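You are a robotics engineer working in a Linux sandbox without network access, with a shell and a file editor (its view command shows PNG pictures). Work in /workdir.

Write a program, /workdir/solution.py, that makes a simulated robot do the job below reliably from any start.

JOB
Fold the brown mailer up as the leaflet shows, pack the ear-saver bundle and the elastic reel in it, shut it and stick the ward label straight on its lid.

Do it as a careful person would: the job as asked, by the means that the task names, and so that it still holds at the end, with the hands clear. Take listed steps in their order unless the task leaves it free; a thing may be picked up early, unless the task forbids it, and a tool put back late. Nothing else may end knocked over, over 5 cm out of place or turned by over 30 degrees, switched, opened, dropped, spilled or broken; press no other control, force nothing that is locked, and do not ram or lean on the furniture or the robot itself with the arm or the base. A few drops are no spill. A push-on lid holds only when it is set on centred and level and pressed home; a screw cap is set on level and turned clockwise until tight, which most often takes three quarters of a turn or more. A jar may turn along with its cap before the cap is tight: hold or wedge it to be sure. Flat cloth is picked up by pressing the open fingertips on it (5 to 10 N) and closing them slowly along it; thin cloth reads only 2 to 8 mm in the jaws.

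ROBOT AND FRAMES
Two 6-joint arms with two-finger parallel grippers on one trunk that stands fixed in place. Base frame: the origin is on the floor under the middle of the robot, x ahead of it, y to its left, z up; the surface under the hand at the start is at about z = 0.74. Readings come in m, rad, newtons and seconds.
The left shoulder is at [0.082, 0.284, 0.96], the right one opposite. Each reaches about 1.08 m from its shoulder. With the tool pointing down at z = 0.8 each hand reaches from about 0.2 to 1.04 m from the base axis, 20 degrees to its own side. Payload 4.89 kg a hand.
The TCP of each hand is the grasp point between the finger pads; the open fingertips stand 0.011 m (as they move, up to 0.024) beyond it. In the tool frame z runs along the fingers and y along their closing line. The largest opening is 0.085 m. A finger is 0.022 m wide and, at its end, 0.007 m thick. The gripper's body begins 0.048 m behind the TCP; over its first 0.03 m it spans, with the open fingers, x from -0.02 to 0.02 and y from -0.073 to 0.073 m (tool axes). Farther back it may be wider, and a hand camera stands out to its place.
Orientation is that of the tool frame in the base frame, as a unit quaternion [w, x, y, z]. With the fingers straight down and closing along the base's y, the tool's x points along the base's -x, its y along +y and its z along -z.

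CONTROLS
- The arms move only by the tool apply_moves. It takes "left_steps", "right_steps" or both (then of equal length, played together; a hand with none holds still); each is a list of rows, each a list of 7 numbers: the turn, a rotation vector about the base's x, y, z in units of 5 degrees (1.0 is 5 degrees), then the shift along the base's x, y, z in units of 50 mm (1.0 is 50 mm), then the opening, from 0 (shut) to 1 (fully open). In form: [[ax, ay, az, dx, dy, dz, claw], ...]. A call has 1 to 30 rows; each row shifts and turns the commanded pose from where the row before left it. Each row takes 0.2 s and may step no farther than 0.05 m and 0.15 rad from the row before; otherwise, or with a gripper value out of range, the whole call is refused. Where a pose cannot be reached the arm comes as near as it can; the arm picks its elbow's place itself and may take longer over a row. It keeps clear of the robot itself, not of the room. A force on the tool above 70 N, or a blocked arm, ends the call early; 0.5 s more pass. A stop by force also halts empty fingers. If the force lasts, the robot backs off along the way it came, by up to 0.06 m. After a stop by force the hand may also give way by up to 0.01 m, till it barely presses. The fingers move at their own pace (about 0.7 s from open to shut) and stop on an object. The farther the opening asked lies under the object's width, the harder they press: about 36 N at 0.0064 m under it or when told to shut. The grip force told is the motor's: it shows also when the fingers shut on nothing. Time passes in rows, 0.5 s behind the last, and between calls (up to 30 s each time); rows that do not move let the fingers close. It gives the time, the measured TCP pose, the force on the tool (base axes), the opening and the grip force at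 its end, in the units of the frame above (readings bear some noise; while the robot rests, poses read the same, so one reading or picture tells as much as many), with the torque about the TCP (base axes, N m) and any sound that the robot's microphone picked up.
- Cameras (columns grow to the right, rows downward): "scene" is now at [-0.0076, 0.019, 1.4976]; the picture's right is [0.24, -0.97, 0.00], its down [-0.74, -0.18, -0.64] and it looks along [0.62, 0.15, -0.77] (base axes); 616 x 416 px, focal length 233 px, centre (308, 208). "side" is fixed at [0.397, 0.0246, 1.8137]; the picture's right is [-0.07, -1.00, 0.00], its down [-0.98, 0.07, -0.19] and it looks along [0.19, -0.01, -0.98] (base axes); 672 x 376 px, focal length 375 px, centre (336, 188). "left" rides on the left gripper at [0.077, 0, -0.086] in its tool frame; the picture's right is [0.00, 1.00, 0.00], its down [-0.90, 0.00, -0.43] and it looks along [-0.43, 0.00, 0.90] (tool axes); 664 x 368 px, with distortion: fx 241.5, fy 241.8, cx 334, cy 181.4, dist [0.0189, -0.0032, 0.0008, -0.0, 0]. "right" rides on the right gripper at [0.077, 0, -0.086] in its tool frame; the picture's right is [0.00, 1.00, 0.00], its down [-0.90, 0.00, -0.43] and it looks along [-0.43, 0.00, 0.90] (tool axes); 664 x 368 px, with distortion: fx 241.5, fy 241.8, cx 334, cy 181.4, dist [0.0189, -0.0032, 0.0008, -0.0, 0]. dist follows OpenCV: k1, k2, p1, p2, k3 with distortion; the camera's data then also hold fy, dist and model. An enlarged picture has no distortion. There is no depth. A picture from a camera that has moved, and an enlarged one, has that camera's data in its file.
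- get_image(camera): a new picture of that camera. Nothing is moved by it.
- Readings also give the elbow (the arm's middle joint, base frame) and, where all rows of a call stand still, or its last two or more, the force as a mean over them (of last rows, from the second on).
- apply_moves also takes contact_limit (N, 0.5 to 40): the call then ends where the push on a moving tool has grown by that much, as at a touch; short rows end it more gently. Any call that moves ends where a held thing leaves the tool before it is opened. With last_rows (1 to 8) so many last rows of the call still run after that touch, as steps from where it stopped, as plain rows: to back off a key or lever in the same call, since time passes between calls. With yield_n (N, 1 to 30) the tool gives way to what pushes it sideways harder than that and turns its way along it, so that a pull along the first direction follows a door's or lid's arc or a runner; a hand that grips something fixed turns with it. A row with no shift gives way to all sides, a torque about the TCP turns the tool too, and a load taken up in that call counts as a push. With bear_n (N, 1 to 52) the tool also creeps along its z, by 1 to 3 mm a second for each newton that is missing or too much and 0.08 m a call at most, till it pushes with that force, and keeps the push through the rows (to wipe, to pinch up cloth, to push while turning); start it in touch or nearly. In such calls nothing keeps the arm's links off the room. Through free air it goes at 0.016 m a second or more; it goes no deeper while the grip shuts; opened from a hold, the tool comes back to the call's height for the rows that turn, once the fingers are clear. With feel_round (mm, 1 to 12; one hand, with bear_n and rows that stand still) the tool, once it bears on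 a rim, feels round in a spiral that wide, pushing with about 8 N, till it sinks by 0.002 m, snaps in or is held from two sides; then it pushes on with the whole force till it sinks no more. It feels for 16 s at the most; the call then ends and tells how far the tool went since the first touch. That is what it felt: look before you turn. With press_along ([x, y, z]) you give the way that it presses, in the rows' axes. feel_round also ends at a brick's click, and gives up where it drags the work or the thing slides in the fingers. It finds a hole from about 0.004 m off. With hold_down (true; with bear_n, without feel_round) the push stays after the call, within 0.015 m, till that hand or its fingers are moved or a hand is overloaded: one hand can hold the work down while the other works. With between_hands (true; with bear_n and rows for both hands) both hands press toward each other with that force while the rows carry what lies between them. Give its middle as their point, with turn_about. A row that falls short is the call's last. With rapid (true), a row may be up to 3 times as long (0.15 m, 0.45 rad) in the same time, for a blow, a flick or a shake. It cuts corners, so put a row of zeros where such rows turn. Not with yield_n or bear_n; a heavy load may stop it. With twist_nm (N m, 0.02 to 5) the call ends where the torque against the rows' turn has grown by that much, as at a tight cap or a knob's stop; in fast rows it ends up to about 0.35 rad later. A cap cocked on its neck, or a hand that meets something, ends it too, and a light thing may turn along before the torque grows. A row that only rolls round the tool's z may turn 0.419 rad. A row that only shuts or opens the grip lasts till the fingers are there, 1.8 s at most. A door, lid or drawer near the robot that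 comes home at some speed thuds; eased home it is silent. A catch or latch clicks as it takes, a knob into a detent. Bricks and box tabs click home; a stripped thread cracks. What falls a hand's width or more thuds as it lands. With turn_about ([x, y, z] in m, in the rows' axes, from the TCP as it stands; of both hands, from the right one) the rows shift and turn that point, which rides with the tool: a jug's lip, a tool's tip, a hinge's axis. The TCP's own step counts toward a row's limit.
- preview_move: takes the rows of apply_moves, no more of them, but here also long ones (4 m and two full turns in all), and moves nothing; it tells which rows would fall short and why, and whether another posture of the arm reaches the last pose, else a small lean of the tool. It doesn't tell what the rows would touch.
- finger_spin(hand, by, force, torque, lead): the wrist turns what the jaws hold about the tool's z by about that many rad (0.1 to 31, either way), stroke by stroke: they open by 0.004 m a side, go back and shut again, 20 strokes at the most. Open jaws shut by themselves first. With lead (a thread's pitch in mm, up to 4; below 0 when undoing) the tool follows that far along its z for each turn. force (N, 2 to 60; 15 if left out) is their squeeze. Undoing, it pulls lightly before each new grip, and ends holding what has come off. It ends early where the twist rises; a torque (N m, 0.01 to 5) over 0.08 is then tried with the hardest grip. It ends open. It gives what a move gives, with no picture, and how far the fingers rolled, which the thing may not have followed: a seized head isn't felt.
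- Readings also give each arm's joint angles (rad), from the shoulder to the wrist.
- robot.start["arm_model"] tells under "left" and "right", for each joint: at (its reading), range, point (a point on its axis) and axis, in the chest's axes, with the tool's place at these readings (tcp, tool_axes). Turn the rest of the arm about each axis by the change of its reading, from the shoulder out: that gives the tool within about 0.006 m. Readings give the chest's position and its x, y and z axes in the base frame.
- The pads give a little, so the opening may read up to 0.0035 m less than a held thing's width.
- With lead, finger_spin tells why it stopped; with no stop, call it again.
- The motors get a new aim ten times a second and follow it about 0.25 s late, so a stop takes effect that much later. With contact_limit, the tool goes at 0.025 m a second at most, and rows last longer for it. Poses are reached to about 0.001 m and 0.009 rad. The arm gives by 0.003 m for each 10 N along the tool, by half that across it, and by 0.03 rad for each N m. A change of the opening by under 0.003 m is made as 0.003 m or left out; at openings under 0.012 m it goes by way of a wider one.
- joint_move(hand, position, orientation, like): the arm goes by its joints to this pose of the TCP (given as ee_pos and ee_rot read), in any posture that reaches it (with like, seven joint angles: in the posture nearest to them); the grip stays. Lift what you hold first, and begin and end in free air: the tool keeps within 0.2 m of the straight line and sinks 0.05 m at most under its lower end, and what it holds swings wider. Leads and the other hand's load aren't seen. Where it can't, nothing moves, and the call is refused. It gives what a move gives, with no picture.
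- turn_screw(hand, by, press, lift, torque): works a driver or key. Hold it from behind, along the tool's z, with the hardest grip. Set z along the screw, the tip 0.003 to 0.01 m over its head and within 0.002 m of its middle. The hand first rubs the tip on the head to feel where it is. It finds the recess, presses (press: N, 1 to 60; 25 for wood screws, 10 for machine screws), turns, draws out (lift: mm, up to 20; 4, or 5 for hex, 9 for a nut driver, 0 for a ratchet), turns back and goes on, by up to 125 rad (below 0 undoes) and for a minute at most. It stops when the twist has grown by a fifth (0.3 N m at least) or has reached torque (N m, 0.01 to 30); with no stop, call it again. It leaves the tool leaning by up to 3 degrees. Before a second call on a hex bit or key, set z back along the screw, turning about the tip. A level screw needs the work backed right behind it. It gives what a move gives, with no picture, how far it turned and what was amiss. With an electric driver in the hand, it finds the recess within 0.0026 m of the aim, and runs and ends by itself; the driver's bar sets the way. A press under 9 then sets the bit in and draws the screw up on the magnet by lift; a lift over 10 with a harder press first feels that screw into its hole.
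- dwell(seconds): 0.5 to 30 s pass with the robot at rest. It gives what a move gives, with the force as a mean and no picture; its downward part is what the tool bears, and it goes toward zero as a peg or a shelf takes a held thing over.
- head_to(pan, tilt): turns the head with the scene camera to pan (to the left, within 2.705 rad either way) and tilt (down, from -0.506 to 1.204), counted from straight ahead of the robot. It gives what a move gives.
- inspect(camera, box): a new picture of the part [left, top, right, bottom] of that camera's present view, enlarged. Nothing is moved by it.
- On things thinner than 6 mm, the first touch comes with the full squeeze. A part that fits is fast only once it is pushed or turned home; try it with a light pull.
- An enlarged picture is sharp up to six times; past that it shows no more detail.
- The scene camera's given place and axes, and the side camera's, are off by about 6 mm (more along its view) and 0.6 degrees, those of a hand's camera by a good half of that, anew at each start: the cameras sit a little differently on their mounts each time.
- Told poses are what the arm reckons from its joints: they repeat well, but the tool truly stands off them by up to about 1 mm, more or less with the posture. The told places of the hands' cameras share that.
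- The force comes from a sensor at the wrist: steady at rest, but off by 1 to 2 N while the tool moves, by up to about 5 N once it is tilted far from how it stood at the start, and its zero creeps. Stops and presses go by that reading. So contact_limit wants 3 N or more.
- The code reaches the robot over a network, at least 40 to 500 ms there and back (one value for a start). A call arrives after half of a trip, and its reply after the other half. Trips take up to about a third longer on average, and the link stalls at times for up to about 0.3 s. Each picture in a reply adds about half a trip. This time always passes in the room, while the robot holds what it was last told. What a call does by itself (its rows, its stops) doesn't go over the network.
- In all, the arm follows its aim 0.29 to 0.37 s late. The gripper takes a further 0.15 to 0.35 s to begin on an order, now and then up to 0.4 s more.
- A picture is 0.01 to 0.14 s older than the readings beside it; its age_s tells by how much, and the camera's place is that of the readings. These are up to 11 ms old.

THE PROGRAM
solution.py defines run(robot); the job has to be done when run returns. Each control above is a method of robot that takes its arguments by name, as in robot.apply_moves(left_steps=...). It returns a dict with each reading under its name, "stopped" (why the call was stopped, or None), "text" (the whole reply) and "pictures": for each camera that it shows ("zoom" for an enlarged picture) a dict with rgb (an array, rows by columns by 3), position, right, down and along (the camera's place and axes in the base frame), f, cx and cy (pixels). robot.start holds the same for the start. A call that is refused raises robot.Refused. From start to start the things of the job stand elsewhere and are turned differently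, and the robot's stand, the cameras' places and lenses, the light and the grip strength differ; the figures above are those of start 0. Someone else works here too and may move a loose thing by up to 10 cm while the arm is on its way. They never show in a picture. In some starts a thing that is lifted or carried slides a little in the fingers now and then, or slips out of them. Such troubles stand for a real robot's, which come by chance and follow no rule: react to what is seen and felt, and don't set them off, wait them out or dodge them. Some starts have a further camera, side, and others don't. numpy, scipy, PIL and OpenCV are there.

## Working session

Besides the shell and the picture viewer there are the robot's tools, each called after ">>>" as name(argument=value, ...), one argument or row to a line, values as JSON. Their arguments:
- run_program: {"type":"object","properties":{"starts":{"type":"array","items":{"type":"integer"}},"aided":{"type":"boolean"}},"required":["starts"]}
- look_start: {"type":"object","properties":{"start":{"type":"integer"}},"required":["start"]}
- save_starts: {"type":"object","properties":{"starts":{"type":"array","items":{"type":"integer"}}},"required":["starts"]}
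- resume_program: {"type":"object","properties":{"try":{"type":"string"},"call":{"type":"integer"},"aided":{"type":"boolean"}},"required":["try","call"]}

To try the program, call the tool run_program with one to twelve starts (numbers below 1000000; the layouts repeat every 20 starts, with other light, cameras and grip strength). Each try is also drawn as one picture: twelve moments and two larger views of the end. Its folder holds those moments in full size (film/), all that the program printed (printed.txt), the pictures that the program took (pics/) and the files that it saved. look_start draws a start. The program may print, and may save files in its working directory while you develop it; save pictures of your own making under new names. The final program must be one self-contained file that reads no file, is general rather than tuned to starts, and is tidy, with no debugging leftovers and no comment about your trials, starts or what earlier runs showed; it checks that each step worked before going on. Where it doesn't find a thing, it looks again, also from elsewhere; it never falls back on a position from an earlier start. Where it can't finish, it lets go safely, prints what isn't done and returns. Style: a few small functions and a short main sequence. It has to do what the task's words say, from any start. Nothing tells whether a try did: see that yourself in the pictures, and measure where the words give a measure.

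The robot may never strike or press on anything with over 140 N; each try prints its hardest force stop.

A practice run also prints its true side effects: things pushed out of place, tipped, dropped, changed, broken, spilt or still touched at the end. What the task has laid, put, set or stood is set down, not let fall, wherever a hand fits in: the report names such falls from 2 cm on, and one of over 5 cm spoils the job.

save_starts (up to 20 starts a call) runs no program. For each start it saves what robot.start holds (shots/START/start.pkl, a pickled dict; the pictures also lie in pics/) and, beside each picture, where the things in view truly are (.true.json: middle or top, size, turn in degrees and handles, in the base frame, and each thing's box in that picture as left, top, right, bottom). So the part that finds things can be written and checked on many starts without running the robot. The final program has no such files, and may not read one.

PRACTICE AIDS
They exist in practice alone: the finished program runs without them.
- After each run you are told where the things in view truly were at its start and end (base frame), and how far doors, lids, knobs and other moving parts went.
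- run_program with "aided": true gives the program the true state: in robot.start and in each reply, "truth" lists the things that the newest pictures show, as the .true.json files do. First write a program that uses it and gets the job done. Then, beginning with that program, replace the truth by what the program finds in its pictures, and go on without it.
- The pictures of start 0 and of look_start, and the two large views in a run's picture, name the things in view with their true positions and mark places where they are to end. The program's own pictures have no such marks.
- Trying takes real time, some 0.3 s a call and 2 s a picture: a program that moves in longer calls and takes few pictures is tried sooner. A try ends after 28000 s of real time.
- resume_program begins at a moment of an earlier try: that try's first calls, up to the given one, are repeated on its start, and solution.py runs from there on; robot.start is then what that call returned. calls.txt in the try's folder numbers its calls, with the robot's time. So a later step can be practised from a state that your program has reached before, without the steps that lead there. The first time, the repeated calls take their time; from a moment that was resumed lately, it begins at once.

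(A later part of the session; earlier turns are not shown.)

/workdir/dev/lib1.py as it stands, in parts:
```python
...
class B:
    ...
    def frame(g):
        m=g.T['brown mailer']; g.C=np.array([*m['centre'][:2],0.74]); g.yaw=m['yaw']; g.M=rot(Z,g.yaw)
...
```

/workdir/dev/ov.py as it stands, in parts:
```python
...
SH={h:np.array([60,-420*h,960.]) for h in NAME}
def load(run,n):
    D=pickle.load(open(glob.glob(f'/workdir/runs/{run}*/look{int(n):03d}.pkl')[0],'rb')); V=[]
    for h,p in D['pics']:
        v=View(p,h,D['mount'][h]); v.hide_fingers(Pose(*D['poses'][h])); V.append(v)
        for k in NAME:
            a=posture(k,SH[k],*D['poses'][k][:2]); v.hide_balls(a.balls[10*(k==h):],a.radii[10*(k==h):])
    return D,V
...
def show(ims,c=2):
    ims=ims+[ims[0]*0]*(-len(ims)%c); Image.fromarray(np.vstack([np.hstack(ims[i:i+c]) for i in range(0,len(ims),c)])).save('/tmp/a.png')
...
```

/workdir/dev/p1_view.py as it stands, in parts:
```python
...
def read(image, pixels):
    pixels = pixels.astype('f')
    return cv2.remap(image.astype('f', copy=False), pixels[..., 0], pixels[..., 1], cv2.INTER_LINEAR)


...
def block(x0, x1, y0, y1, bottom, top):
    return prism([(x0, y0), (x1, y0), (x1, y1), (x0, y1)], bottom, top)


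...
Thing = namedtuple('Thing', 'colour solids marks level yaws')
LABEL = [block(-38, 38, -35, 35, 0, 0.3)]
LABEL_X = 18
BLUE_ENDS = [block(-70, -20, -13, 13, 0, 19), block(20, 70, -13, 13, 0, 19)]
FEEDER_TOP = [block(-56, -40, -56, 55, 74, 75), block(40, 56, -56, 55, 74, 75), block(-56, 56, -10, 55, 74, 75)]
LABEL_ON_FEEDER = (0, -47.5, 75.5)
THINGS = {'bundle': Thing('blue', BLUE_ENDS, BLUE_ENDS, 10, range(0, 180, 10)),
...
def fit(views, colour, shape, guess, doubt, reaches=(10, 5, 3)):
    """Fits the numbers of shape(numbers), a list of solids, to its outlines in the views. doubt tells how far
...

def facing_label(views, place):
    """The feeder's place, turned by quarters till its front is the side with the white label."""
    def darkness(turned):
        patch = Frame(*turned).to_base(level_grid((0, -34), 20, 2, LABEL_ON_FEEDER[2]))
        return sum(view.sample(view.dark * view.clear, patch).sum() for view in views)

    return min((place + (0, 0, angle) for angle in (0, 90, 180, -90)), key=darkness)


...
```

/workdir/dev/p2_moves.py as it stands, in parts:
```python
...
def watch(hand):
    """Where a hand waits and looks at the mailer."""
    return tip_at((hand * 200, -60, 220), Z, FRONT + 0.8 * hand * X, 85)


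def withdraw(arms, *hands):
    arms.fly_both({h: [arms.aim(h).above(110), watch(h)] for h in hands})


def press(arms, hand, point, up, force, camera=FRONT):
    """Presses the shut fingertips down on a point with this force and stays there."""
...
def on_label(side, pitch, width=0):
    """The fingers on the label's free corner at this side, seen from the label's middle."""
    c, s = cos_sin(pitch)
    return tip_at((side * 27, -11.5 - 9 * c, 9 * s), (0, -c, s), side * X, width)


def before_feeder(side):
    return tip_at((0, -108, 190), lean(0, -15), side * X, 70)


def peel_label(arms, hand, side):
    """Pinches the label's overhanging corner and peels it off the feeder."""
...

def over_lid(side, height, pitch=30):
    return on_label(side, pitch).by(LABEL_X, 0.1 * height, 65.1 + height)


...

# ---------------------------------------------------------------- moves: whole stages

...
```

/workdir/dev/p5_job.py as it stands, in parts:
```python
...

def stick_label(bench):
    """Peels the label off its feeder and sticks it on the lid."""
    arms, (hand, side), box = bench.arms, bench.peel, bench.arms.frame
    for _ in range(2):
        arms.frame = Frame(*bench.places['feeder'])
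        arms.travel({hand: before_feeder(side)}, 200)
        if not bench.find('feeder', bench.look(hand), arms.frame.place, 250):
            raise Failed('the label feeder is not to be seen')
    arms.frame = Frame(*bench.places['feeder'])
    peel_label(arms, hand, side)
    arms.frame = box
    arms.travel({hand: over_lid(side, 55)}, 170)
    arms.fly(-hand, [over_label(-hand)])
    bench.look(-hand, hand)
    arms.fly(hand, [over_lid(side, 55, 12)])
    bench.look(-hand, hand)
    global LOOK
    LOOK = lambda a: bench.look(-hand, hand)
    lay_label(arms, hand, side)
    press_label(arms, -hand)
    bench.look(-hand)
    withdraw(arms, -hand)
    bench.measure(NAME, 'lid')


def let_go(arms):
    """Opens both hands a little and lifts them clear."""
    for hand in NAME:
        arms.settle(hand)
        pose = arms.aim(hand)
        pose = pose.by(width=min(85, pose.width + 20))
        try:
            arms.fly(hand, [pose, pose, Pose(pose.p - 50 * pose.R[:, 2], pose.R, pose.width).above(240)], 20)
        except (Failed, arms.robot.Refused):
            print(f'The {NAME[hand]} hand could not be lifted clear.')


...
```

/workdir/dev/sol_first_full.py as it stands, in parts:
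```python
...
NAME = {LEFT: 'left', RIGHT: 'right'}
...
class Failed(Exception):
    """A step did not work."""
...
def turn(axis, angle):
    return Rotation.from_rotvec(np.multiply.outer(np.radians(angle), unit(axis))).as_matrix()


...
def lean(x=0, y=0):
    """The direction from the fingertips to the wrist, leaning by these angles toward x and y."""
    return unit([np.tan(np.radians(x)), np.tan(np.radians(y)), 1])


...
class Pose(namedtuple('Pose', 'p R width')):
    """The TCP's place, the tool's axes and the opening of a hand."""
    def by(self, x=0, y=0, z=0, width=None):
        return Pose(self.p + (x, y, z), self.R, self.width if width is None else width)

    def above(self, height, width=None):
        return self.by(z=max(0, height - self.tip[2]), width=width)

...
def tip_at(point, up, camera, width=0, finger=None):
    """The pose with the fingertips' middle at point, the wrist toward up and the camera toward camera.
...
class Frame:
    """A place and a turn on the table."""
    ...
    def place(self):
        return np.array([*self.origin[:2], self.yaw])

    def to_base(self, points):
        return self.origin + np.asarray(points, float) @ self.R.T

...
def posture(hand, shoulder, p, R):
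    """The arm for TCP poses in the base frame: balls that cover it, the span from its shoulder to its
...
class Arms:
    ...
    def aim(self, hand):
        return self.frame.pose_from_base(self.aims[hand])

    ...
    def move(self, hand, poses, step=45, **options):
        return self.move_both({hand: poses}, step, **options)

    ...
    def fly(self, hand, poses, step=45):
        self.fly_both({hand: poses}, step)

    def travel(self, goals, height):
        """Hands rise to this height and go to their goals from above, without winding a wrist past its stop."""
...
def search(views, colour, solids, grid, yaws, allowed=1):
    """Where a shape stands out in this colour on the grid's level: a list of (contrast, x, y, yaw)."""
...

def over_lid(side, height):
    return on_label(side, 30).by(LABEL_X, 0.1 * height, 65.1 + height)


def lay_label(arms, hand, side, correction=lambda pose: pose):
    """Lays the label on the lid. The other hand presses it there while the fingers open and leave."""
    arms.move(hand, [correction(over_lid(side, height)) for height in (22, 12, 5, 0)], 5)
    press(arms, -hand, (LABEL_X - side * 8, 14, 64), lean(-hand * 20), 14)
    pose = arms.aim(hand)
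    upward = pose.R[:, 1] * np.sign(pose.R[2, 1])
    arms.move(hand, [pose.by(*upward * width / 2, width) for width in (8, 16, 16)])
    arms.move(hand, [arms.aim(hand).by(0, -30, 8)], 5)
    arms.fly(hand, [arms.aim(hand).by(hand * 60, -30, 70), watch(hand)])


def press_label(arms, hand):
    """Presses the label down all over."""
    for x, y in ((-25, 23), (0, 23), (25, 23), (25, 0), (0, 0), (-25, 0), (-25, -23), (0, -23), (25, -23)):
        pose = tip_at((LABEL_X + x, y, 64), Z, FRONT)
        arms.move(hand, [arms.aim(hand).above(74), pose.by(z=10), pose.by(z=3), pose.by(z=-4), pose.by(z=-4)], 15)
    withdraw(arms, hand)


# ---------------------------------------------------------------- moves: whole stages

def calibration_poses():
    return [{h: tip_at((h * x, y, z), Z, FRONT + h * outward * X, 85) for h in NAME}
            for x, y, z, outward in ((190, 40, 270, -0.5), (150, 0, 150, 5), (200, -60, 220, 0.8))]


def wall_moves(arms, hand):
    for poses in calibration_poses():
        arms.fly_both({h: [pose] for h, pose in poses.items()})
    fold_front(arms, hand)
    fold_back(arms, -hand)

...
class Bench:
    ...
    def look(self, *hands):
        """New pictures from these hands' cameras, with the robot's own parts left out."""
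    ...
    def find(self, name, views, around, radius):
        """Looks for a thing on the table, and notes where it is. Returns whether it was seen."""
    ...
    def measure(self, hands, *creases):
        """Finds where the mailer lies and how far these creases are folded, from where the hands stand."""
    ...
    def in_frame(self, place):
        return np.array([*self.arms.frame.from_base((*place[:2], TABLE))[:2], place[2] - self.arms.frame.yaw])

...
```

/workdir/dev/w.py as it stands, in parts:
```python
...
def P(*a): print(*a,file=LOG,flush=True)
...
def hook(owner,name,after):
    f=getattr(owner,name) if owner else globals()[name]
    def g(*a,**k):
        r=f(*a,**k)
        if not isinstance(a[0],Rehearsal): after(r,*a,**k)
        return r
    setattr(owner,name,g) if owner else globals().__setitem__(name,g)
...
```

View /tmp/a.png

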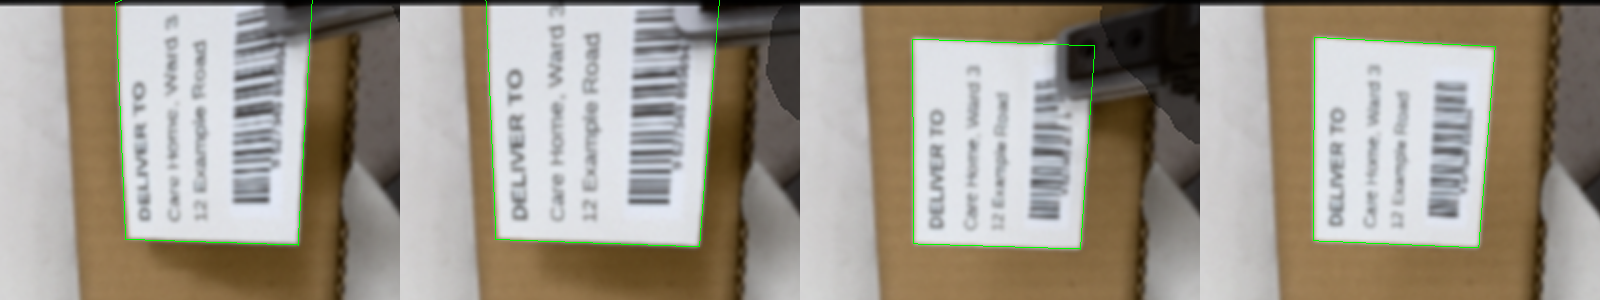

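```bash
cd /workdir/dev; python - <<'E'
s=open('p1_view.py').read()
s=s.replace('''def facing_label(''','''def fit_label(views, frame, middle, pitch=0):
    """How far the label's middle is from this point of the frame (x, y) and how far it is turned, or None."""
    def shape(numbers):
        x, y, skew, more_pitch, roll = numbers
        R = turn(X, -pitch - more_pitch) @ turn(Y, roll) @ turn(Z, skew)
        return [frame.to_base(LABEL @ R.T + middle + (x, y, 0))]

    doubt = (6, 6, 8) + (0.5 + pitch / 10,) * 2
    fits = [fit(views, 'pale', shape, (x, y, skew, 0, 0), doubt, (14, 8, 5, 3))
            for x, y, skew in [(0, 0, 0)] + [(x, y, skew) for x in (-10, 10) for y in (-10, 10) for skew in (-18, 0, 18)]]
    numbers, agreement = max(fits, key=lambda result: result[1])
    return numbers[:3] if agreement > 0.4 else None


def facing_label(''')
s=s.replace("LABEL = [block(-38, 38, -35, 35, 0, 0.3)]\nLABEL_X = 18\n","LABEL = block(-38, 38, -35, 35, 0, 0.3)\nLABEL_ON_LID = np.array([18, 0, 64])\n")
s=s.replace("LABEL_ON_FEEDER = (0, -47.5, 75.5)","LABEL_ON_FEEDER = np.array([0, -47.5, 75.5])")
open('p1_view.py','w').write(s)

s=open('p2_moves.py').read()
a=s.index("def over_lid"); b=s.index("# ---------------------------------------------------------------- moves: whole stages")
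s=s[:a]+'''def over_lid(side, height):
    return on_label(side, 30).by(*LABEL_ON_LID + (0, 0.1 * height, 1 + height))


def over_label(hand):
    """Where a hand looks down on the label's place."""
    return tip_at(LABEL_ON_LID + (hand * 60, 10, 115), lean(hand * 12), -hand * X, 85)


def lay_label(arms, hand, side, off=(0, 0, 0)):
    """Lays the label on the lid, allowing for how far it is off (x, y, turn) in the fingers. The other hand
    presses it there while the fingers open and leave."""
    def at(height):
        pose, back = over_lid(side, height), turn(Z, -off[2])
        return Pose(LABEL_ON_LID + back @ (pose.p - LABEL_ON_LID - (*off[:2], 0)), back @ pose.R, 0)

    arms.fly(hand, [at(55)])
    arms.move(hand, [at(height) for height in (40, 22, 12, 5, 0)], 5)
    press(arms, -hand, LABEL_ON_LID + (-side * 8, 14, 0), lean(-hand * 20), 14, hand * X)
    pose = arms.aim(hand)
    upward = pose.R[:, 1] * np.sign(pose.R[2, 1])
    arms.move(hand, [pose.by(*upward * width / 2, width) for width in (8, 16, 16)])
    arms.move(hand, [arms.aim(hand).by(0, -30, 8)], 5)
    arms.fly(hand, [arms.aim(hand).by(hand * 60, -30, 70), watch(hand)])


def press_label(arms, hand):
    """Presses the label down all over."""
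    for x, y in ((-25, 23), (0, 23), (25, 23), (25, 0), (0, 0), (-25, 0), (-25, -23), (0, -23), (25, -23)):
        pose = tip_at(LABEL_ON_LID + (x, y, 0), Z, -hand * X)
        arms.move(hand, [arms.aim(hand).above(74), pose.by(z=10), pose.by(z=3), pose.by(z=-4), pose.by(z=-4)], 15)
    arms.fly(hand, [arms.aim(hand).above(110), over_label(hand)])


'''+s[b:]
open('p2_moves.py','w').write(s)

s=open('p5_job.py').read()
a=s.index("def stick_label"); b=s.index("def let_go")
s=s[:a]+'''def fetch_label(bench):
    """Peels the label off its feeder and holds it over the lid."""
    arms, (hand, side), box = bench.arms, bench.peel, bench.arms.frame
    for _ in range(4):
        arms.frame = Frame(*bench.places['feeder'])
        arms.travel({hand: before_feeder(side)}, 200)
        views = bench.look(hand)
        if not bench.find('feeder', views, arms.frame.place, 250):
            raise Failed('the label feeder is not to be seen')
        if (np.abs(bench.in_frame(bench.places['feeder'])[:2]) < 10).all():
            break
    arms.frame = Frame(*bench.places['feeder'])
    off = fit_label(views, arms.frame, LABEL_ON_FEEDER)
    if off is None:
        raise Failed('there is no label on the feeder')
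    arms.frame = Frame(*arms.frame.to_base((*off[:2], 0))[:2], arms.frame.yaw + off[2])
    peel_label(arms, hand, side)
    arms.frame = box
    arms.travel({hand: over_lid(side, 55)}, 170)


def stick_label(bench):
    """Sticks the label straight on the lid."""
    arms, (hand, side) = bench.arms, bench.peel
    for _ in range(3):
        fetch_label(bench)
        bench.measure([-hand])
        arms.travel({-hand: over_label(-hand)}, 180)
        off = fit_label(bench.look(-hand), arms.frame, LABEL_ON_LID + (0, 2, 48), 37)
        if off is not None:
            break
        withdraw(arms, -hand)
    else:
        raise Failed('the label does not come off the feeder')
    lay_label(arms, hand, side, off)
    press_label(arms, -hand)
    views = bench.look(-hand)
    withdraw(arms, -hand)
    bench.measure(NAME, 'lid')
    off = fit_label(views, arms.frame, LABEL_ON_LID)
    if off is None or abs(off[2]) > 5:
        raise Failed('the label does not lie straight on the lid')


'''+s[b:]
open('p5_job.py','w').write(s)
s=open('w.py').read()
s=s.replace("PEEK=[","hook(None,'fit_label',lambda r,v,f,*a:P(f'#{NCALL[0]} label',r if r is None else V(r,1)))\nPEEK=[")
open('w.py','w').write(s)
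E
grep -n "LABEL_X" p*.py; ./mkd; python - <<'E'
exec(open('/workdir/dev/ov.py').read().split("if __name__")[0])
for n,m,p in ((222,LABEL_ON_FEEDER,0),(232,LABEL_ON_LID+(0,2,48),37),(256,LABEL_ON_LID,0),(256,LABEL_ON_LID+(0,2,48),37),(259,LABEL_ON_LID+(0,0,0),0)):
    D,V=load('049',n); print(n,fit_label(V[:1],Frame(*D['frame']),m,p))
D,V=load('048',217); print(fit_label(V,Frame(*D['frame']),LABEL_ON_LID+(0,2,48),37))
E
```

```text
222 [-0.93951252  3.79580044 -0.78073509]
232 [ 1.10969342  6.09042833 -2.62583954]
256 [ 0.70965671  7.74441337 -2.90428383]
256 [ 0.04435407 10.02857225 -2.38135355]
259 [-0.28519383  8.19272172 -3.45339388]
[ -4.64360491  20.87216878 -17.94042079]
```

```bash
cd /workdir/dev; cat > lq <<'E'
#!/usr/bin/env python3
import sys,glob,re,os
R='/workdir/runs/'; n=int(sys.argv[1]) if len(sys.argv)>1 else max(int(d[:3]) for d in os.listdir(R) if d[:3].isdigit())
for d in sorted(glob.glob(R+'%03d_*'%n)):
    out=[]; dr=0
    for l in open(d+'/log.txt'):
        l=' '.join(l.split()); e=re.search(r'err\[(\S+) (\S+) (\S+)\]',l); q=re.search(r' q(\d\.\d+)',l)
        big=e and (max(abs(float(e[1])),abs(float(e[2])))>4.5 or abs(float(e[3]))>2.5) and out
        if ' drag ' in l: out.append('d'); continue
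        if l.startswith('=='): out.append('|%s:%s'%(l.split()[1],l.split()[3])); last=l; continue
        if 'heard' in l: out.append('c%d'%l.count('click') if 'click' in l else l); continue
        if 'left the tool' in l: continue
        if ' room ' in l: out.append(l.split('room',1)[1].replace(', ',',')); continue
        if re.search('FAIL|STOP|NOT SEEN|carried|label|end |NOTE',l) or (any(o[0]=='|' for o in out) and (big or (q and float(q[1])<0.5))): out.append('\n  '+l[:230])
    print(os.path.basename(d),*out)
E
chmod +x lq; ./lq 46 | head -5
```

```text
046_start46 |0:7 d  [463 -265 262] -1 |1:63  [407 -259 275] 1 c2 c2 |2:138  [408 -44 260] (-1,(1,1),-1) 
  #167 find bundle NOT SEEN 
  #169 find bundle NOT SEEN 
  #171 find bundle NOT SEEN 
  #173 find bundle NOT SEEN 
```

>>> run_program(
  starts=[40,42,47,55,43,53],
  aided=true,
)

```text
start 40: the program ran to its end; ended at 45 s after 16 calls; force stops 1, the hardest at 70 N; side effects: none; picture: runs/050_start40/film.png
truly, at the start (base frame, m): brown mailer middle [0.655, 0.12, 0.741], turned 78.0 degrees; ear-saver bundle middle [0.432, 0.421, 0.749], turned 24.0 degrees; brown mailer inside top [0.652, 0.12, 0.743], turned 78.0 degrees; elastic reel middle [0.528, 0.384, 0.749], turned -62.0 degrees; ward label middle [0.84, -0.185, 0.815], turned -45.0 degrees; brown mailer left back ear middle [0.544, 0.016, 0.741], turned to 0.0 degrees (shut 90.0, open 0.0); brown mailer left wall top middle [0.619, -0.046, 0.741], turned to 0.0 degrees (shut 90.0, open 0.0); brown mailer left outer wall middle [0.627, -0.012, 0.741], turned to -0.0 degrees (shut 90.0, open 0.0); brown mailer left inner wall middle [0.612, -0.08, 0.741], turned to 0.0 degrees (shut 90.0, open 0.0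); brown mailer left lid wing middle [0.46, 0.044, 0.741], turned to 0.0 degrees (shut 90.0, open 0.0); brown mailer left front ear middle [0.714, -0.021, 0.741], turned to -0.0 degrees (shut 90.0, open 0.0); brown mailer back wall middle [0.569, 0.138, 0.741], turned to -0.0 degrees (shut 90.0, open 0.0); brown mailer lid middle [0.485, 0.157, 0.741], turned to -0.0 degrees (shut 90.0, open 0.0); brown mailer front wall middle [0.741, 0.101, 0.741], turned to 0.0 degrees (shut 90.0, open 0.0); brown mailer right lid wing middle [0.509, 0.269, 0.741], turned to 0.0 degrees (shut 90.0, open 0.0); small stock carton middle [0.7, 0.615, 0.785], turned -45.0 degrees
truly, at the end (base frame, m): brown mailer middle [0.648, 0.055, 0.742], turned 50.0 degrees; ear-saver bundle middle [0.432, 0.421, 0.749], turned 24.0 degrees; brown mailer inside top [0.645, 0.058, 0.743], turned 50.0 degrees; elastic reel middle [0.528, 0.384, 0.749], turned -62.0 degrees; ward label middle [0.84, -0.185, 0.815], turned -45.0 degrees; brown mailer left front ear middle [0.634, -0.096, 0.742], turned to 0.3 degrees (shut 90.0, open 0.0); brown mailer right lid wing middle [0.587, 0.256, 0.742], turned to 0.0 degrees (shut 90.0, open 0.0); brown mailer left wall top middle [0.539, -0.075, 0.742], turned to 0.4 degrees (shut 90.0, open 0.0); brown mailer left outer wall middle [0.561, -0.048, 0.742], turned to -0.0 degrees (shut 90.0, open 0.0); brown mailer right back ear middle [0.661, 0.207, 0.742], turned to 0.2 degrees (shut 90.0, open 0.0); brown mailer left inner wall middle [0.517, -0.101, 0.742], turned to 0.1 degrees (shut 90.0, open 0.0); brown mailer left back ear middle [0.501, 0.015, 0.742], turned to 0.3 degrees (shut 90.0, open 0.0); brown mailer right outer wall middle [0.734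, 0.159, 0.742], turned to 0.0 degrees (shut 90.0, open 0.0); brown mailer right wall top middle [0.757, 0.186, 0.742], turned to 0.0 degrees (shut 90.0, open 0.0); brown mailer lid middle [0.514, 0.167, 0.742], turned to 0.0 degrees (shut 90.0, open 0.0); brown mailer right inner wall middle [0.779, 0.212, 0.742], turned to 0.0 degrees (shut 90.0, open 0.0)
truly, parts that move: brown mailer left back ear turns from 90 (shut) to 0 (open) degrees: 0 at the start, 0 to 0.3 on the way, 0.3 at the end; brown mailer left wall top turns from 90 (shut) to 0 (open) degrees: 0 at the start, 0 to 0.4 on the way, 0.4 at the end; brown mailer left outer wall turns from 90 (shut) to 0 (open) degrees: -0 at the start, -0 to -0 on the way, -0 at the end; brown mailer left inner wall turns from 90 (shut) to 0 (open) degrees: 0 at the start, 0 to 0.1 on the way, 0.1 at the end; brown mailer left lid wing turns from 90 (shut) to 0 (open) degrees: 0 at the start, 0 to 0.3 on the way, 0.3 at the end; brown mailer left front ear turns from 90 (shut) to 0 (open) degrees: -0 at the start, -0.1 to 0.3 on the way, 0.3 at the end; brown mailer back wall turns from 90 (shut) to 0 (open) degrees: -0 at the start, -0 to -0 on the way, -0 at the end; brown mailer lid turns from 90 (shut) to 0 (open) degrees: -0 at the start, -0 to -0 on the way, 0 at the end

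start 42: the program ran to its end; ended at 284 s after 121 calls; force stops 0; side effects: none; picture: runs/050_start42/film.png
truly, at the start (base frame, m): brown mailer middle [0.617, -0.036, 0.741], turned 25.0 degrees; ear-saver bundle middle [0.781, 0.238, 0.749], turned 101.0 degrees; brown mailer inside top [0.616, -0.032, 0.743], turned 25.0 degrees; elastic reel middle [0.634, 0.296, 0.749], turned -39.0 degrees; ward label middle [0.732, -0.345, 0.815], turned -116.0 degrees; brown mailer right lid wing middle [0.649, 0.171, 0.741], turned to 0.0 degrees (shut 90.0, open 0.0); brown mailer tuck flap middle [0.51, 0.198, 0.741], turned to -0.0 degrees (shut 90.0, open 0.0); brown mailer right back ear middle [0.695, 0.095, 0.741], turned to 0.0 degrees (shut 90.0, open 0.0); brown mailer left front ear middle [0.54, -0.167, 0.741], turned to -0.0 degrees (shut 90.0, open 0.0); brown mailer lid middle [0.545, 0.123, 0.741], turned to -0.0 degrees (shut 90.0, open 0.0); brown mailer front wall middle [0.654, -0.116, 0.741], turned to 0.0 degrees (shut 90.0, open 0.0); brown mailer left outer wall middle [0.495, -0.092, 0.741], turned to -0.0 degrees (shut 90.0, open 0.0); brown mailer back wall middle [0.581, 0.044, 0.741], turned to -0.0 degrees (shut 90.0, open 0.0); label feeder middle [0.776, -0.366, 0.777], turned -116.0 degrees; brown mailer left wall top middle [0.463, -0.107, 0.741], turned to -0.0 degrees (shut 90.0, open 0.0); brown mailer right wall top middle [0.772, 0.035, 0.741], turned to 0.0 degrees (shut 90.0, open 0.0)
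truly, at the end (base frame, m): brown mailer middle [0.552, -0.025, 0.741], turned -84.0 degrees; ear-saver bundle middle [0.781, 0.238, 0.749], turned 101.0 degrees; brown mailer inside top [0.556, -0.025, 0.743], turned -84.0 degrees; elastic reel middle [0.634, 0.296, 0.749], turned -39.0 degrees; ward label middle [0.732, -0.345, 0.815], turned -116.0 degrees; brown mailer tuck flap middle [0.623, -0.018, 0.942], turned to 0.2 degrees (shut 90.0, open 0.0); brown mailer left lid wing middle [0.606, 0.096, 0.859], turned to 0.6 degrees (shut 90.0, open 0.0); brown mailer lid middle [0.617, -0.019, 0.859], turned to 0.5 degrees (shut 90.0, open 0.0); brown mailer left inner wall middle [0.541, 0.088, 0.808], turned to 64.0 degrees (shut 90.0, open 0.0); brown mailer right lid wing middle [0.628, -0.134, 0.859], turned to 0.1 degrees (shut 90.0, open 0.0); brown mailer left wall top middle [0.538, 0.117, 0.793], turned to 44.6 degrees (shut 90.0, open 0.0); brown mailer left front ear middle [0.497, 0.073, 0.779], turned to 81.9 degrees (shut 90.0, open 0.0); brown mailer left back ear middle [0.576, 0.081, 0.774], turned to 82.5 degrees (shut 90.0, open 0.0); brown mailer front wall middle [0.484, -0.032, 0.771], turned to 68.3 degrees (shut 90.0, open 0.0); brown mailer left outer wall middle [0.54, 0.098, 0.766], turned to 50.2 degrees (shut 90.0, open 0.0); brown mailer right front ear middle [0.496, -0.156, 0.769], turned to -0.4 degrees (shut 90.0, open 0.0)
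truly, parts that move: brown mailer right lid wing turns from 90 (shut) to 0 (open) degrees: 0 at the start, 0 to 0.1 on the way, 0.1 at the end; brown mailer tuck flap turns from 90 (shut) to 0 (open) degrees: -0 at the start, -0 to 0.3 on the way, 0.2 at the end; brown mailer right back ear turns from 90 (shut) to 0 (open) degrees: 0 at the start, -59.5 to 0.8 on the way, -26 at the end; brown mailer left front ear turns from 90 (shut) to 0 (open) degrees: -0 at the start, -0.5 to 159.5 on the way, 81.9 at the end; brown mailer lid turns from 90 (shut) to 0 (open) degrees: -0 at the start, -0.4 to 1.5 on the way, 0.5 at the end; brown mailer front wall turns from 90 (shut) to 0 (open) degrees: 0 at the start, 0 to 134.4 on the way, 68.3 at the end; brown mailer left outer wall turns from 90 (shut) to 0 (open) degrees: -0 at the start, -0 to 90.4 on the way, 50.2 at the end; brown mailer back wall turns from 90 (shut) to 0 (open) degrees: -0 at the start, -0 to 156.4 on the way, 85.5 at the end

start 47: the program ran to its end; ended at 711 s after 310 calls; force stops 0; side effects: none; picture: runs/050_start47/film.png
truly, at the start (base frame, m): brown mailer middle [0.704, -0.059, 0.741], turned 20.0 degrees; ear-saver bundle middle [0.41, 0.151, 0.749], turned -7.0 degrees; brown mailer inside top [0.703, -0.055, 0.743], turned 20.0 degrees; elastic reel middle [0.704, 0.297, 0.749], turned -171.0 degrees; ward label middle [0.916, -0.299, 0.815], turned -39.0 degrees; brown mailer left front ear middle [0.616, -0.182, 0.741], turned to -0.0 degrees (shut 90.0, open 0.0); brown mailer tuck flap middle [0.618, 0.184, 0.741], turned to -0.0 degrees (shut 90.0, open 0.0); brown mailer front wall middle [0.734, -0.141, 0.741], turned to 0.0 degrees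 (shut 90.0, open 0.0); brown mailer lid middle [0.646, 0.106, 0.741], turned to -0.0 degrees (shut 90.0, open 0.0); brown mailer left wall top middle [0.544, -0.116, 0.741], turned to -0.0 degrees (shut 90.0, open 0.0); brown mailer left outer wall middle [0.577, -0.104, 0.741], turned to -0.0 degrees (shut 90.0, open 0.0); brown mailer left inner wall middle [0.512, -0.127, 0.741], turned to -0.0 degrees (shut 90.0, open 0.0); brown mailer left lid wing middle [0.537, 0.067, 0.741], turned to 0.0 degrees (shut 90.0, open 0.0); brown mailer right lid wing middle [0.754, 0.145, 0.741], turned to 0.0 degrees (shut 90.0, open 0.0); label feeder middle [0.946, -0.261, 0.777], turned -39.0 degrees; brown mailer back wall middle [0.675, 0.024, 0.741], turned to -0.0 degrees (shut 90.0, open 0.0)
truly, at the end (base frame, m): ward label middle [0.645, -0.082, 0.804], turned -82.0 degrees; brown mailer left wall top middle [0.63, 0.041, 0.804], turned to 90.8 degrees (shut 90.0, open 0.0); brown mailer right wall top middle [0.658, -0.158, 0.805], turned to 89.3 degrees (shut 90.0, open 0.0); brown mailer left outer wall middle [0.63, 0.044, 0.773], turned to 89.6 degrees (shut 90.0, open 0.0); brown mailer right outer wall middle [0.658, -0.161, 0.773], turned to 89.6 degrees (shut 90.0, open 0.0); brown mailer left lid wing middle [0.633, 0.028, 0.78], turned to 103.2 degrees (shut 90.0, open 0.0); brown mailer left inner wall middle [0.631, 0.037, 0.773], turned to 88.6 degrees (shut 90.0, open 0.0); brown mailer right lid wing middle [0.657, -0.144, 0.78], turned to 103.2 degrees (shut 90.0, open 0.0); brown mailer right inner wall middle [0.657, -0.154, 0.774], turned to 90.0 degrees (shut 90.0, open 0.0); brown mailer lid middle [0.645, -0.058, 0.802], turned to 91.5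 degrees (shut 90.0, open 0.0); brown mailer front wall middle [0.588, -0.066, 0.773], turned to 89.4 degrees (shut 90.0, open 0.0); brown mailer back wall middle [0.7, -0.051, 0.773], turned to 90.9 degrees (shut 90.0, open 0.0); label feeder middle [0.946, -0.261, 0.777], turned -39.0 degrees
truly, parts that move: brown mailer left front ear turns from 90 (shut) to 0 (open) degrees: -0 at the start, -0.1 to 161.1 on the way, 89.5 at the end; brown mailer tuck flap turns from 90 (shut) to 0 (open) degrees: -0 at the start, -0 to 112.8 on the way, 88.1 at the end; brown mailer front wall turns from 90 (shut) to 0 (open) degrees: 0 at the start, 0 to 134.1 on the way, 89.4 at the end; brown mailer lid turns from 90 (shut) to 0 (open) degrees: -0 at the start, -1.3 to 91.5 on the way, 91.5 at the end; brown mailer left wall top turns from 90 (shut) to 0 (open) degrees: -0 at the start, -0.9 to 93.7 on the way, 90.8 at the end; brown mailer left outer wall turns from 90 (shut) to 0 (open) degrees: -0 at the start, -0 to 90.4 on the way, 89.6 at the end; brown mailer left inner wall turns from 90 (shut) to 0 (open) degrees: -0 at the start, -0 to 101.9 on the way, 88.6 at the end; brown mailer left lid wing turns from 90 (shut) to 0 (open) degrees: 0 at the start, -0.1 to 172 on the way, 103.2 at the end

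start 55: the program ran to its end; ended at 644 s after 278 calls; force stops 0; side effects: none; picture: runs/050_start55/film.png
truly, at the start (base frame, m): brown mailer middle [0.704, -0.053, 0.741], turned 83.0 degrees; ear-saver bundle middle [0.589, 0.207, 0.749], turned -157.0 degrees; brown mailer inside top [0.7, -0.053, 0.743], turned 83.0 degrees; elastic reel middle [0.453, 0.218, 0.749], turned -2.0 degrees; ward label middle [0.937, -0.301, 0.815], turned -67.0 degrees; brown mailer left lid wing middle [0.516, -0.147, 0.741], turned to 0.0 degrees (shut 90.0, open 0.0); brown mailer left back ear middle [0.602, -0.167, 0.741], turned to 0.0 degrees (shut 90.0, open 0.0); brown mailer right lid wing middle [0.544, 0.082, 0.741], turned to 0.0 degrees (shut 90.0, open 0.0); brown mailer lid middle [0.53, -0.032, 0.741], turned to -0.0 degrees (shut 90.0, open 0.0); brown mailer right back ear middle [0.633, 0.081, 0.741], turned to 0.0 degrees (shut 90.0, open 0.0); brown mailer left outer wall middle [0.687, -0.187, 0.741], turned to -0.0 degrees (shut 90.0, open 0.0); brown mailer left wall top middle [0.683, -0.222, 0.741], turned to 0.0 degrees (shut 90.0, open 0.0); brown mailer back wall middle [0.616, -0.043, 0.741], turned to -0.0 degrees (shut 90.0, open 0.0); brown mailer left inner wall middle [0.679, -0.256, 0.741], turned to 0.0 degrees (shut 90.0, open 0.0); brown mailer right inner wall middle [0.728, 0.149, 0.741], turned to 0.0 degrees (shut 90.0, open 0.0); brown mailer tuck flap middle [0.448, -0.022, 0.741], turned to -0.0 degrees (shut 90.0, open 0.0)
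truly, at the end (base frame, m): ward label middle [0.937, -0.301, 0.815], turned -67.0 degrees; brown mailer left wall top middle [0.618, -0.098, 0.805], turned to 89.0 degrees (shut 90.0, open 0.0); label feeder middle [0.981, -0.282, 0.777], turned -67.0 degrees; brown mailer left outer wall middle [0.617, -0.095, 0.773], turned to 89.6 degrees (shut 90.0, open 0.0); brown mailer left lid wing middle [0.622, -0.111, 0.78], turned to 103.2 degrees (shut 90.0, open 0.0); brown mailer lid middle [0.64, -0.196, 0.802], turned to 91.3 degrees (shut 90.0, open 0.0); brown mailer front wall middle [0.584, -0.208, 0.773], turned to 89.3 degrees (shut 90.0, open 0.0); brown mailer back wall middle [0.694, -0.184, 0.773], turned to 91.1 degrees (shut 90.0, open 0.0); brown mailer right wall top middle [0.66, -0.294, 0.805], turned to 87.9 degrees (shut 90.0, open 0.0); brown mailer right outer wall middle [0.661, -0.297, 0.773], turned to 89.6 degrees (shut 90.0, open 0.0); brown mailer right inner wall middle [0.66, -0.29, 0.774], turned to 91.4 degrees (shut 90.0, open 0.0)
truly, parts that move: brown mailer left lid wing turns from 90 (shut) to 0 (open) degrees: 0 at the start, -0.1 to 172 on the way, 103.2 at the end; brown mailer left back ear turns from 90 (shut) to 0 (open) degrees: 0 at the start, -63.4 to 155.6 on the way, 89.5 at the end; brown mailer right lid wing turns from 90 (shut) to 0 (open) degrees: 0 at the start, -0.1 to 172 on the way, 103.2 at the end; brown mailer lid turns from 90 (shut) to 0 (open) degrees: -0 at the start, -1.6 to 91.3 on the way, 91.3 at the end; brown mailer right back ear turns from 90 (shut) to 0 (open) degrees: 0 at the start, -63.4 to 160.3 on the way, 89.5 at the end; brown mailer left outer wall turns from 90 (shut) to 0 (open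) degrees: -0 at the start, -0.1 to 90.4 on the way, 89.6 at the end; brown mailer left wall top turns from 90 (shut) to 0 (open) degrees: 0 at the start, -0.8 to 90.4 on the way, 89 at the end; brown mailer back wall turns from 90 (shut) to 0 (open) degrees: -0 at the start, -0.1 to 157.6 on the way, 91.1 at the end
The right hand could not be lifted clear.

start 43: the program ran to its end; ended at 104 s after 29 calls; force stops 0; side effects: none; picture: runs/050_start43/film.png
truly, at the start (base frame, m): brown mailer middle [0.332, -0.404, 0.741], turned -76.0 degrees; ear-saver bundle middle [0.3, -0.061, 0.749], turned -128.0 degrees; brown mailer inside top [0.336, -0.403, 0.743], turned -76.0 degrees; elastic reel middle [0.514, -0.084, 0.749], turned -74.0 degrees; ward label middle [0.501, -0.752, 0.815], turned -54.0 degrees; brown mailer right outer wall middle [0.365, -0.535, 0.741], turned to -0.0 degrees (shut 90.0, open 0.0); brown mailer right wall top middle [0.374, -0.569, 0.741], turned to 0.0 degrees (shut 90.0, open 0.0); brown mailer right back ear middle [0.447, -0.504, 0.741], turned to 0.0 degrees (shut 90.0, open 0.0); brown mailer right front ear middle [0.279, -0.547, 0.741], turned to -0.0 degrees (shut 90.0, open 0.0); brown mailer right inner wall middle [0.383, -0.602, 0.741], turned to 0.0 degrees (shut 90.0, open 0.0); brown mailer back wall middle [0.417, -0.382, 0.741], turned to -0.0 degrees (shut 90.0, open 0.0); brown mailer front wall middle [0.247, -0.426, 0.741], turned to 0.0 degrees (shut 90.0, open 0.0); brown mailer right lid wing middle [0.53, -0.472, 0.741], turned to 0.0 degrees (shut 90.0, open 0.0); brown mailer lid middle [0.501, -0.361, 0.741], turned to -0.0 degrees (shut 90.0, open 0.0); brown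 mailer left lid wing middle [0.473, -0.249, 0.741], turned to 0.0 degrees (shut 90.0, open 0.0); brown mailer left outer wall middle [0.298, -0.273, 0.741], turned to -0.0 degrees (shut 90.0, open 0.0)
truly, at the end (base frame, m): brown mailer middle [0.398, -0.316, 0.742], turned -80.0 degrees; ear-saver bundle middle [0.301, -0.044, 0.749], turned -136.0 degrees; brown mailer inside top [0.402, -0.316, 0.743], turned -80.0 degrees; elastic reel middle [0.516, -0.082, 0.749], turned -74.0 degrees; ward label middle [0.501, -0.752, 0.815], turned -54.0 degrees; brown mailer left back ear middle [0.462, -0.178, 0.742], turned to -0.0 degrees (shut 90.0, open 0.0); brown mailer left lid wing middle [0.551, -0.173, 0.742], turned to 0.1 degrees (shut 90.0, open 0.0); brown mailer left inner wall middle [0.363, -0.115, 0.742], turned to -0.0 degrees (shut 90.0, open 0.0); brown mailer left wall top middle [0.369, -0.149, 0.742], turned to 0.5 degrees (shut 90.0, open 0.0); brown mailer left outer wall middle [0.375, -0.183, 0.742], turned to -0.1 degrees (shut 90.0, open 0.0); brown mailer left front ear middle [0.291, -0.208, 0.742], turned to 0.0 degrees (shut 90.0, open 0.0); brown mailer back wall middle [0.485, -0.301, 0.742], turned to -0.0 degrees (shut 90.0, open 0.0); brown mailer lid middle [0.57, -0.286, 0.742], turned to 0.1 degrees (shut 90.0, open 0.0); brown mailer tuck flap middle [0.652, -0.272, 0.742], turned to 0.0 degrees (shut 90.0, open 0.0); brown mailer front wall middle [0.312, -0.332, 0.742], turned to 0.1 degrees (shut 90.0, open 0.0); brown mailer right lid wing middle [0.591, -0.4, 0.742], turned to 0.2 degrees (shut 90.0, open 0.0)
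truly, parts that move: brown mailer right outer wall turns from 90 (shut) to 0 (open) degrees: -0 at the start, -0.2 to 0.1 on the way, -0 at the end; brown mailer right wall top turns from 90 (shut) to 0 (open) degrees: 0 at the start, 0 to 0.9 on the way, 0.9 at the end; brown mailer right back ear turns from 90 (shut) to 0 (open) degrees: 0 at the start, 0 to 0.3 on the way, 0.3 at the end; brown mailer right front ear turns from 90 (shut) to 0 (open) degrees: -0 at the start, -0 to 0.3 on the way, 0.3 at the end; brown mailer right inner wall turns from 90 (shut) to 0 (open) degrees: 0 at the start, 0 to 0 on the way, 0 at the end; brown mailer back wall turns from 90 (shut) to 0 (open) degrees: -0 at the start, -0 to -0 on the way, -0 at the end; brown mailer front wall turns from 90 (shut) to 0 (open) degrees: 0 at the start, 0 to 0.1 on the way, 0.1 at the end; brown mailer right lid wing turns from 90 (shut) to 0 (open) degrees: 0 at the start, 0 to 0.2 on the way, 0.2 at the end

start 53: the program ran to its end; ended at 83 s after 26 calls; force stops 0; side effects: none; picture: runs/050_start53/film.png
truly, at the start (base frame, m): brown mailer middle [0.359, -0.42, 0.741], turned -101.0 degrees; ear-saver bundle middle [0.278, -0.131, 0.749], turned 75.0 degrees; brown mailer inside top [0.363, -0.421, 0.743], turned -101.0 degrees; elastic reel middle [0.436, -0.109, 0.749], turned -175.0 degrees; ward label middle [0.363, -0.816, 0.815], turned -101.0 degrees; brown mailer right lid wing middle [0.509, -0.566, 0.741], turned to 0.0 degrees (shut 90.0, open 0.0); brown mailer right back ear middle [0.421, -0.559, 0.741], turned to 0.0 degrees (shut 90.0, open 0.0); label feeder middle [0.41, -0.826, 0.777], turned -101.0 degrees; brown mailer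 right inner wall middle [0.321, -0.62, 0.741], turned to 0.0 degrees (shut 90.0, open 0.0); brown mailer right wall top middle [0.327, -0.587, 0.741], turned to 0.0 degrees (shut 90.0, open 0.0); brown mailer right outer wall middle [0.334, -0.552, 0.741], turned to -0.0 degrees (shut 90.0, open 0.0); brown mailer lid middle [0.53, -0.452, 0.741], turned to -0.0 degrees (shut 90.0, open 0.0); brown mailer back wall middle [0.446, -0.436, 0.741], turned to -0.0 degrees (shut 90.0, open 0.0); small stock carton middle [0.83, -0.11, 0.785], turned -90.0 degrees; brown mailer tuck flap middle [0.612, -0.468, 0.741], turned to -0.0 degrees (shut 90.0, open 0.0); brown mailer left inner wall middle [0.397, -0.219, 0.741], turned to 0.0 degrees (shut 90.0, open 0.0)
truly, at the end (base frame, m): brown mailer middle [0.359, -0.42, 0.741], turned -101.0 degrees; ear-saver bundle middle [0.478, -0.651, 0.749], turned 180.0 degrees; brown mailer inside top [0.363, -0.421, 0.743], turned -101.0 degrees; elastic reel middle [0.436, -0.109, 0.749], turned -175.0 degrees; ward label middle [0.363, -0.816, 0.815], turned -101.0 degrees; brown mailer left inner wall middle [0.397, -0.219, 0.741], turned to 0.0 degrees (shut 90.0, open 0.0); brown mailer left wall top middle [0.391, -0.253, 0.741], turned to 0.0 degrees (shut 90.0, open 0.0); brown mailer left outer wall middle [0.384, -0.287, 0.741], turned to -0.0 degrees (shut 90.0, open 0.0); brown mailer left back ear middle [0.467, -0.313, 0.741], turned to 0.0 degrees (shut 90.0, open 0.0); brown mailer left front ear middle [0.297, -0.281, 0.741], turned to -0.0 degrees (shut 90.0, open 0.0); brown mailer left lid wing middle [0.552, -0.339, 0.741], turned to 0.0 degrees (shut 90.0, open 0.0); brown mailer back wall middle [0.446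, -0.436, 0.741], turned to -0.0 degrees (shut 90.0, open 0.0); brown mailer front wall middle [0.273, -0.403, 0.741], turned to 0.0 degrees (shut 90.0, open 0.0); brown mailer lid middle [0.53, -0.452, 0.741], turned to -0.0 degrees (shut 90.0, open 0.0); brown mailer tuck flap middle [0.612, -0.468, 0.741], turned to -0.0 degrees (shut 90.0, open 0.0); small stock carton middle [0.83, -0.11, 0.785], turned -90.0 degrees
truly, parts that move: brown mailer right lid wing turns from 90 (shut) to 0 (open) degrees: 0 at the start, 0 to 0 on the way, 0 at the end; brown mailer right back ear turns from 90 (shut) to 0 (open) degrees: 0 at the start, 0 to 0 on the way, 0 at the end; brown mailer right inner wall turns from 90 (shut) to 0 (open) degrees: 0 at the start, 0 to 0 on the way, 0 at the end; brown mailer right wall top turns from 90 (shut) to 0 (open) degrees: 0 at the start, 0 to 0 on the way, 0 at the end; brown mailer right outer wall turns from 90 (shut) to 0 (open) degrees: -0 at the start, -0 to -0 on the way, -0 at the end; brown mailer lid turns from 90 (shut) to 0 (open) degrees: -0 at the start, -0 to -0 on the way, -0 at the end; brown mailer back wall turns from 90 (shut) to 0 (open) degrees: -0 at the start, -0 to -0 on the way, -0 at the end; brown mailer tuck flap turns from 90 (shut) to 0 (open) degrees: -0 at the start, -0 to -0 on the way, -0 at the end
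The left hand could not be lifted clear.
The right hand could not be lifted clear.
```

```bash
cd /workdir; dev/lq
```

```text
050_start40 |0:7 
  #10 meas [656 121 78] q0.47 err[1.3 -1.2 0.0] 
  #13 STOP in row 5 (left hand): the force on the tool passed its limit at 70 d 
  #14 end err[66.0 2.3 29.0]
050_start42 |0:7 d d  [575 -62 -19] 1 |1:72  [542 -24 -86] -1 
  #118 FAIL Failed('the left side wall did not click home') @ fold_sides 
  #119 end bw=86 lbe=83 liw=64 low=51 lwt=45 err[1.4 -0.5 -0.1]
050_start43 |0:7 
  #10 meas [337 -404 284] q0.84 err[1.5 4.9 0.4] d 
  #16 meas [352 -323 291] q0.81 err[2.9 6.2 -0.1] 
  #19 meas [350 -322 291] q0.88 err[1.9 4.8 -0.3] d 
  #25 meas [404 -317 280] q0.85 err[1.9 6.2 0.2] 
  #26 FAIL Failed('an arm did not get there: out of reach') @ fold_walls make_room clear_away pick travel fly_both move_both play 
  #27 end err[1.9 6.2 0.2]
050_start47 |0:7 d d 
  #25 meas [674 -75 -22] q0.49 err[0.3 -1.1 0.3] d d d d d  [637 -28 -112] -1 |1:117  [639 -54 -82] -1 c2 c2 |2:197  [641 -59 -83] (-1,(1,1),-1) |3:235 |4:275 
  #277 find feeder [-3 2 365]err[-0.9 -5.1 0.7] 
  #277 label [0.3 5.3 -0.6] 
  #287 label [-0.2 2.6 -1.2] 
  #309 label [5.3 1.0 -0.7] |5:310
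050_start53 |0:7 
  #22 carried bundle [480 -650 0] 
  #23 FAIL Failed('an arm did not get there: out of reach') @ fold_walls make_room clear_away pick travel fly_both move_both play 
  #24 end err[-2.2 0.2 -0.0]
050_start55 |0:7 d d d d d d  [575 -111 230] -1 Lroom8 |1:108  [611 -204 278] -1 Lroom15 c2 c2 |2:186  [634 -196 283] (1,(1,1),-1) |3:234 |4:274 
  #275 FAIL Failed('an arm did not get there: out of reach') @ stick_label fetch_label travel fly_both move_both play 
  #276 end llw=103 err[-872.7 -131.5 -140.7]
```

```bash
cd /workdir/dev; grep -h FAIL ../runs/050_start40/log.txt | cut -c1-330; cat > t8.py <<'E'
exec(open('/workdir/dev/ov.py').read().split("if __name__")[0])
np.set_printoptions(precision=0,suppress=True,linewidth=200)
def desc(h,p):
    p=Pose(*p); a=posture(h,SH[h],p.p,p.R); return f"{NAME[h]} tip{p.tip} cam{(p.R[:,0]*10).round()} span{a.span:.0f} roll{a.roll:.0f}"
for r,n in (('050_start55',273),('050_start43',25),('050_start53',22),('050_start40',10)):
    D,V=load(r,n); print(r,*[desc(h,p) for h,p in D['poses'].items()])
ims=[np.array(Image.open(sorted(glob.glob(f'/workdir/runs/050_start{s}/film/*'))[k]).convert('RGB').resize((554,374))) for s,k in ((55,11),(43,11),(53,10),(53,11),(40,10),(40,11))]
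show(ims,3)
E
python t8.py; ls ../runs/050_start55/film | tr '\n' ' '
```

```text
#13 FAIL Failed('an arm did not get there: stopped in row 5 (left hand): the force on the tool passed its limit at 70 N (the readings are from after the stop); the comma @ fold_walls make_room drag_to drag move_both play 
050_start55 left tip[541. -12. 960.] cam[-9.  5. -0.] span589 roll2 right tip[ 615. -405.  960.] cam[-6. -8.  0.] span506 roll62
050_start43 left tip[ 475. -152.  992.] cam[-8.  5. -2.] span582 roll7 right tip[ 481. -459.  992.] cam[-6. -8. -2.] span451 roll85
050_start53 left tip[ 500.  -60. 1230.] cam[-9.  0. -4.] span663 roll39 right tip[ 480. -650.  992.] cam[10.  0. -0.] span460 roll-135
050_start40 left tip[515. 272. 980.] cam[-9.  4. -2.] span399 roll-34 right tip[700. -13. 980.] cam[-5. -9. -1.] span709 roll45
00_0s.png 01_39s.png 02_87s.png 03_122s.png 04_161s.png 05_204s.png 06_241s.png 07_317s.png 08_377s.png 09_466s.png 10_546s.png 11_644s.png 
```

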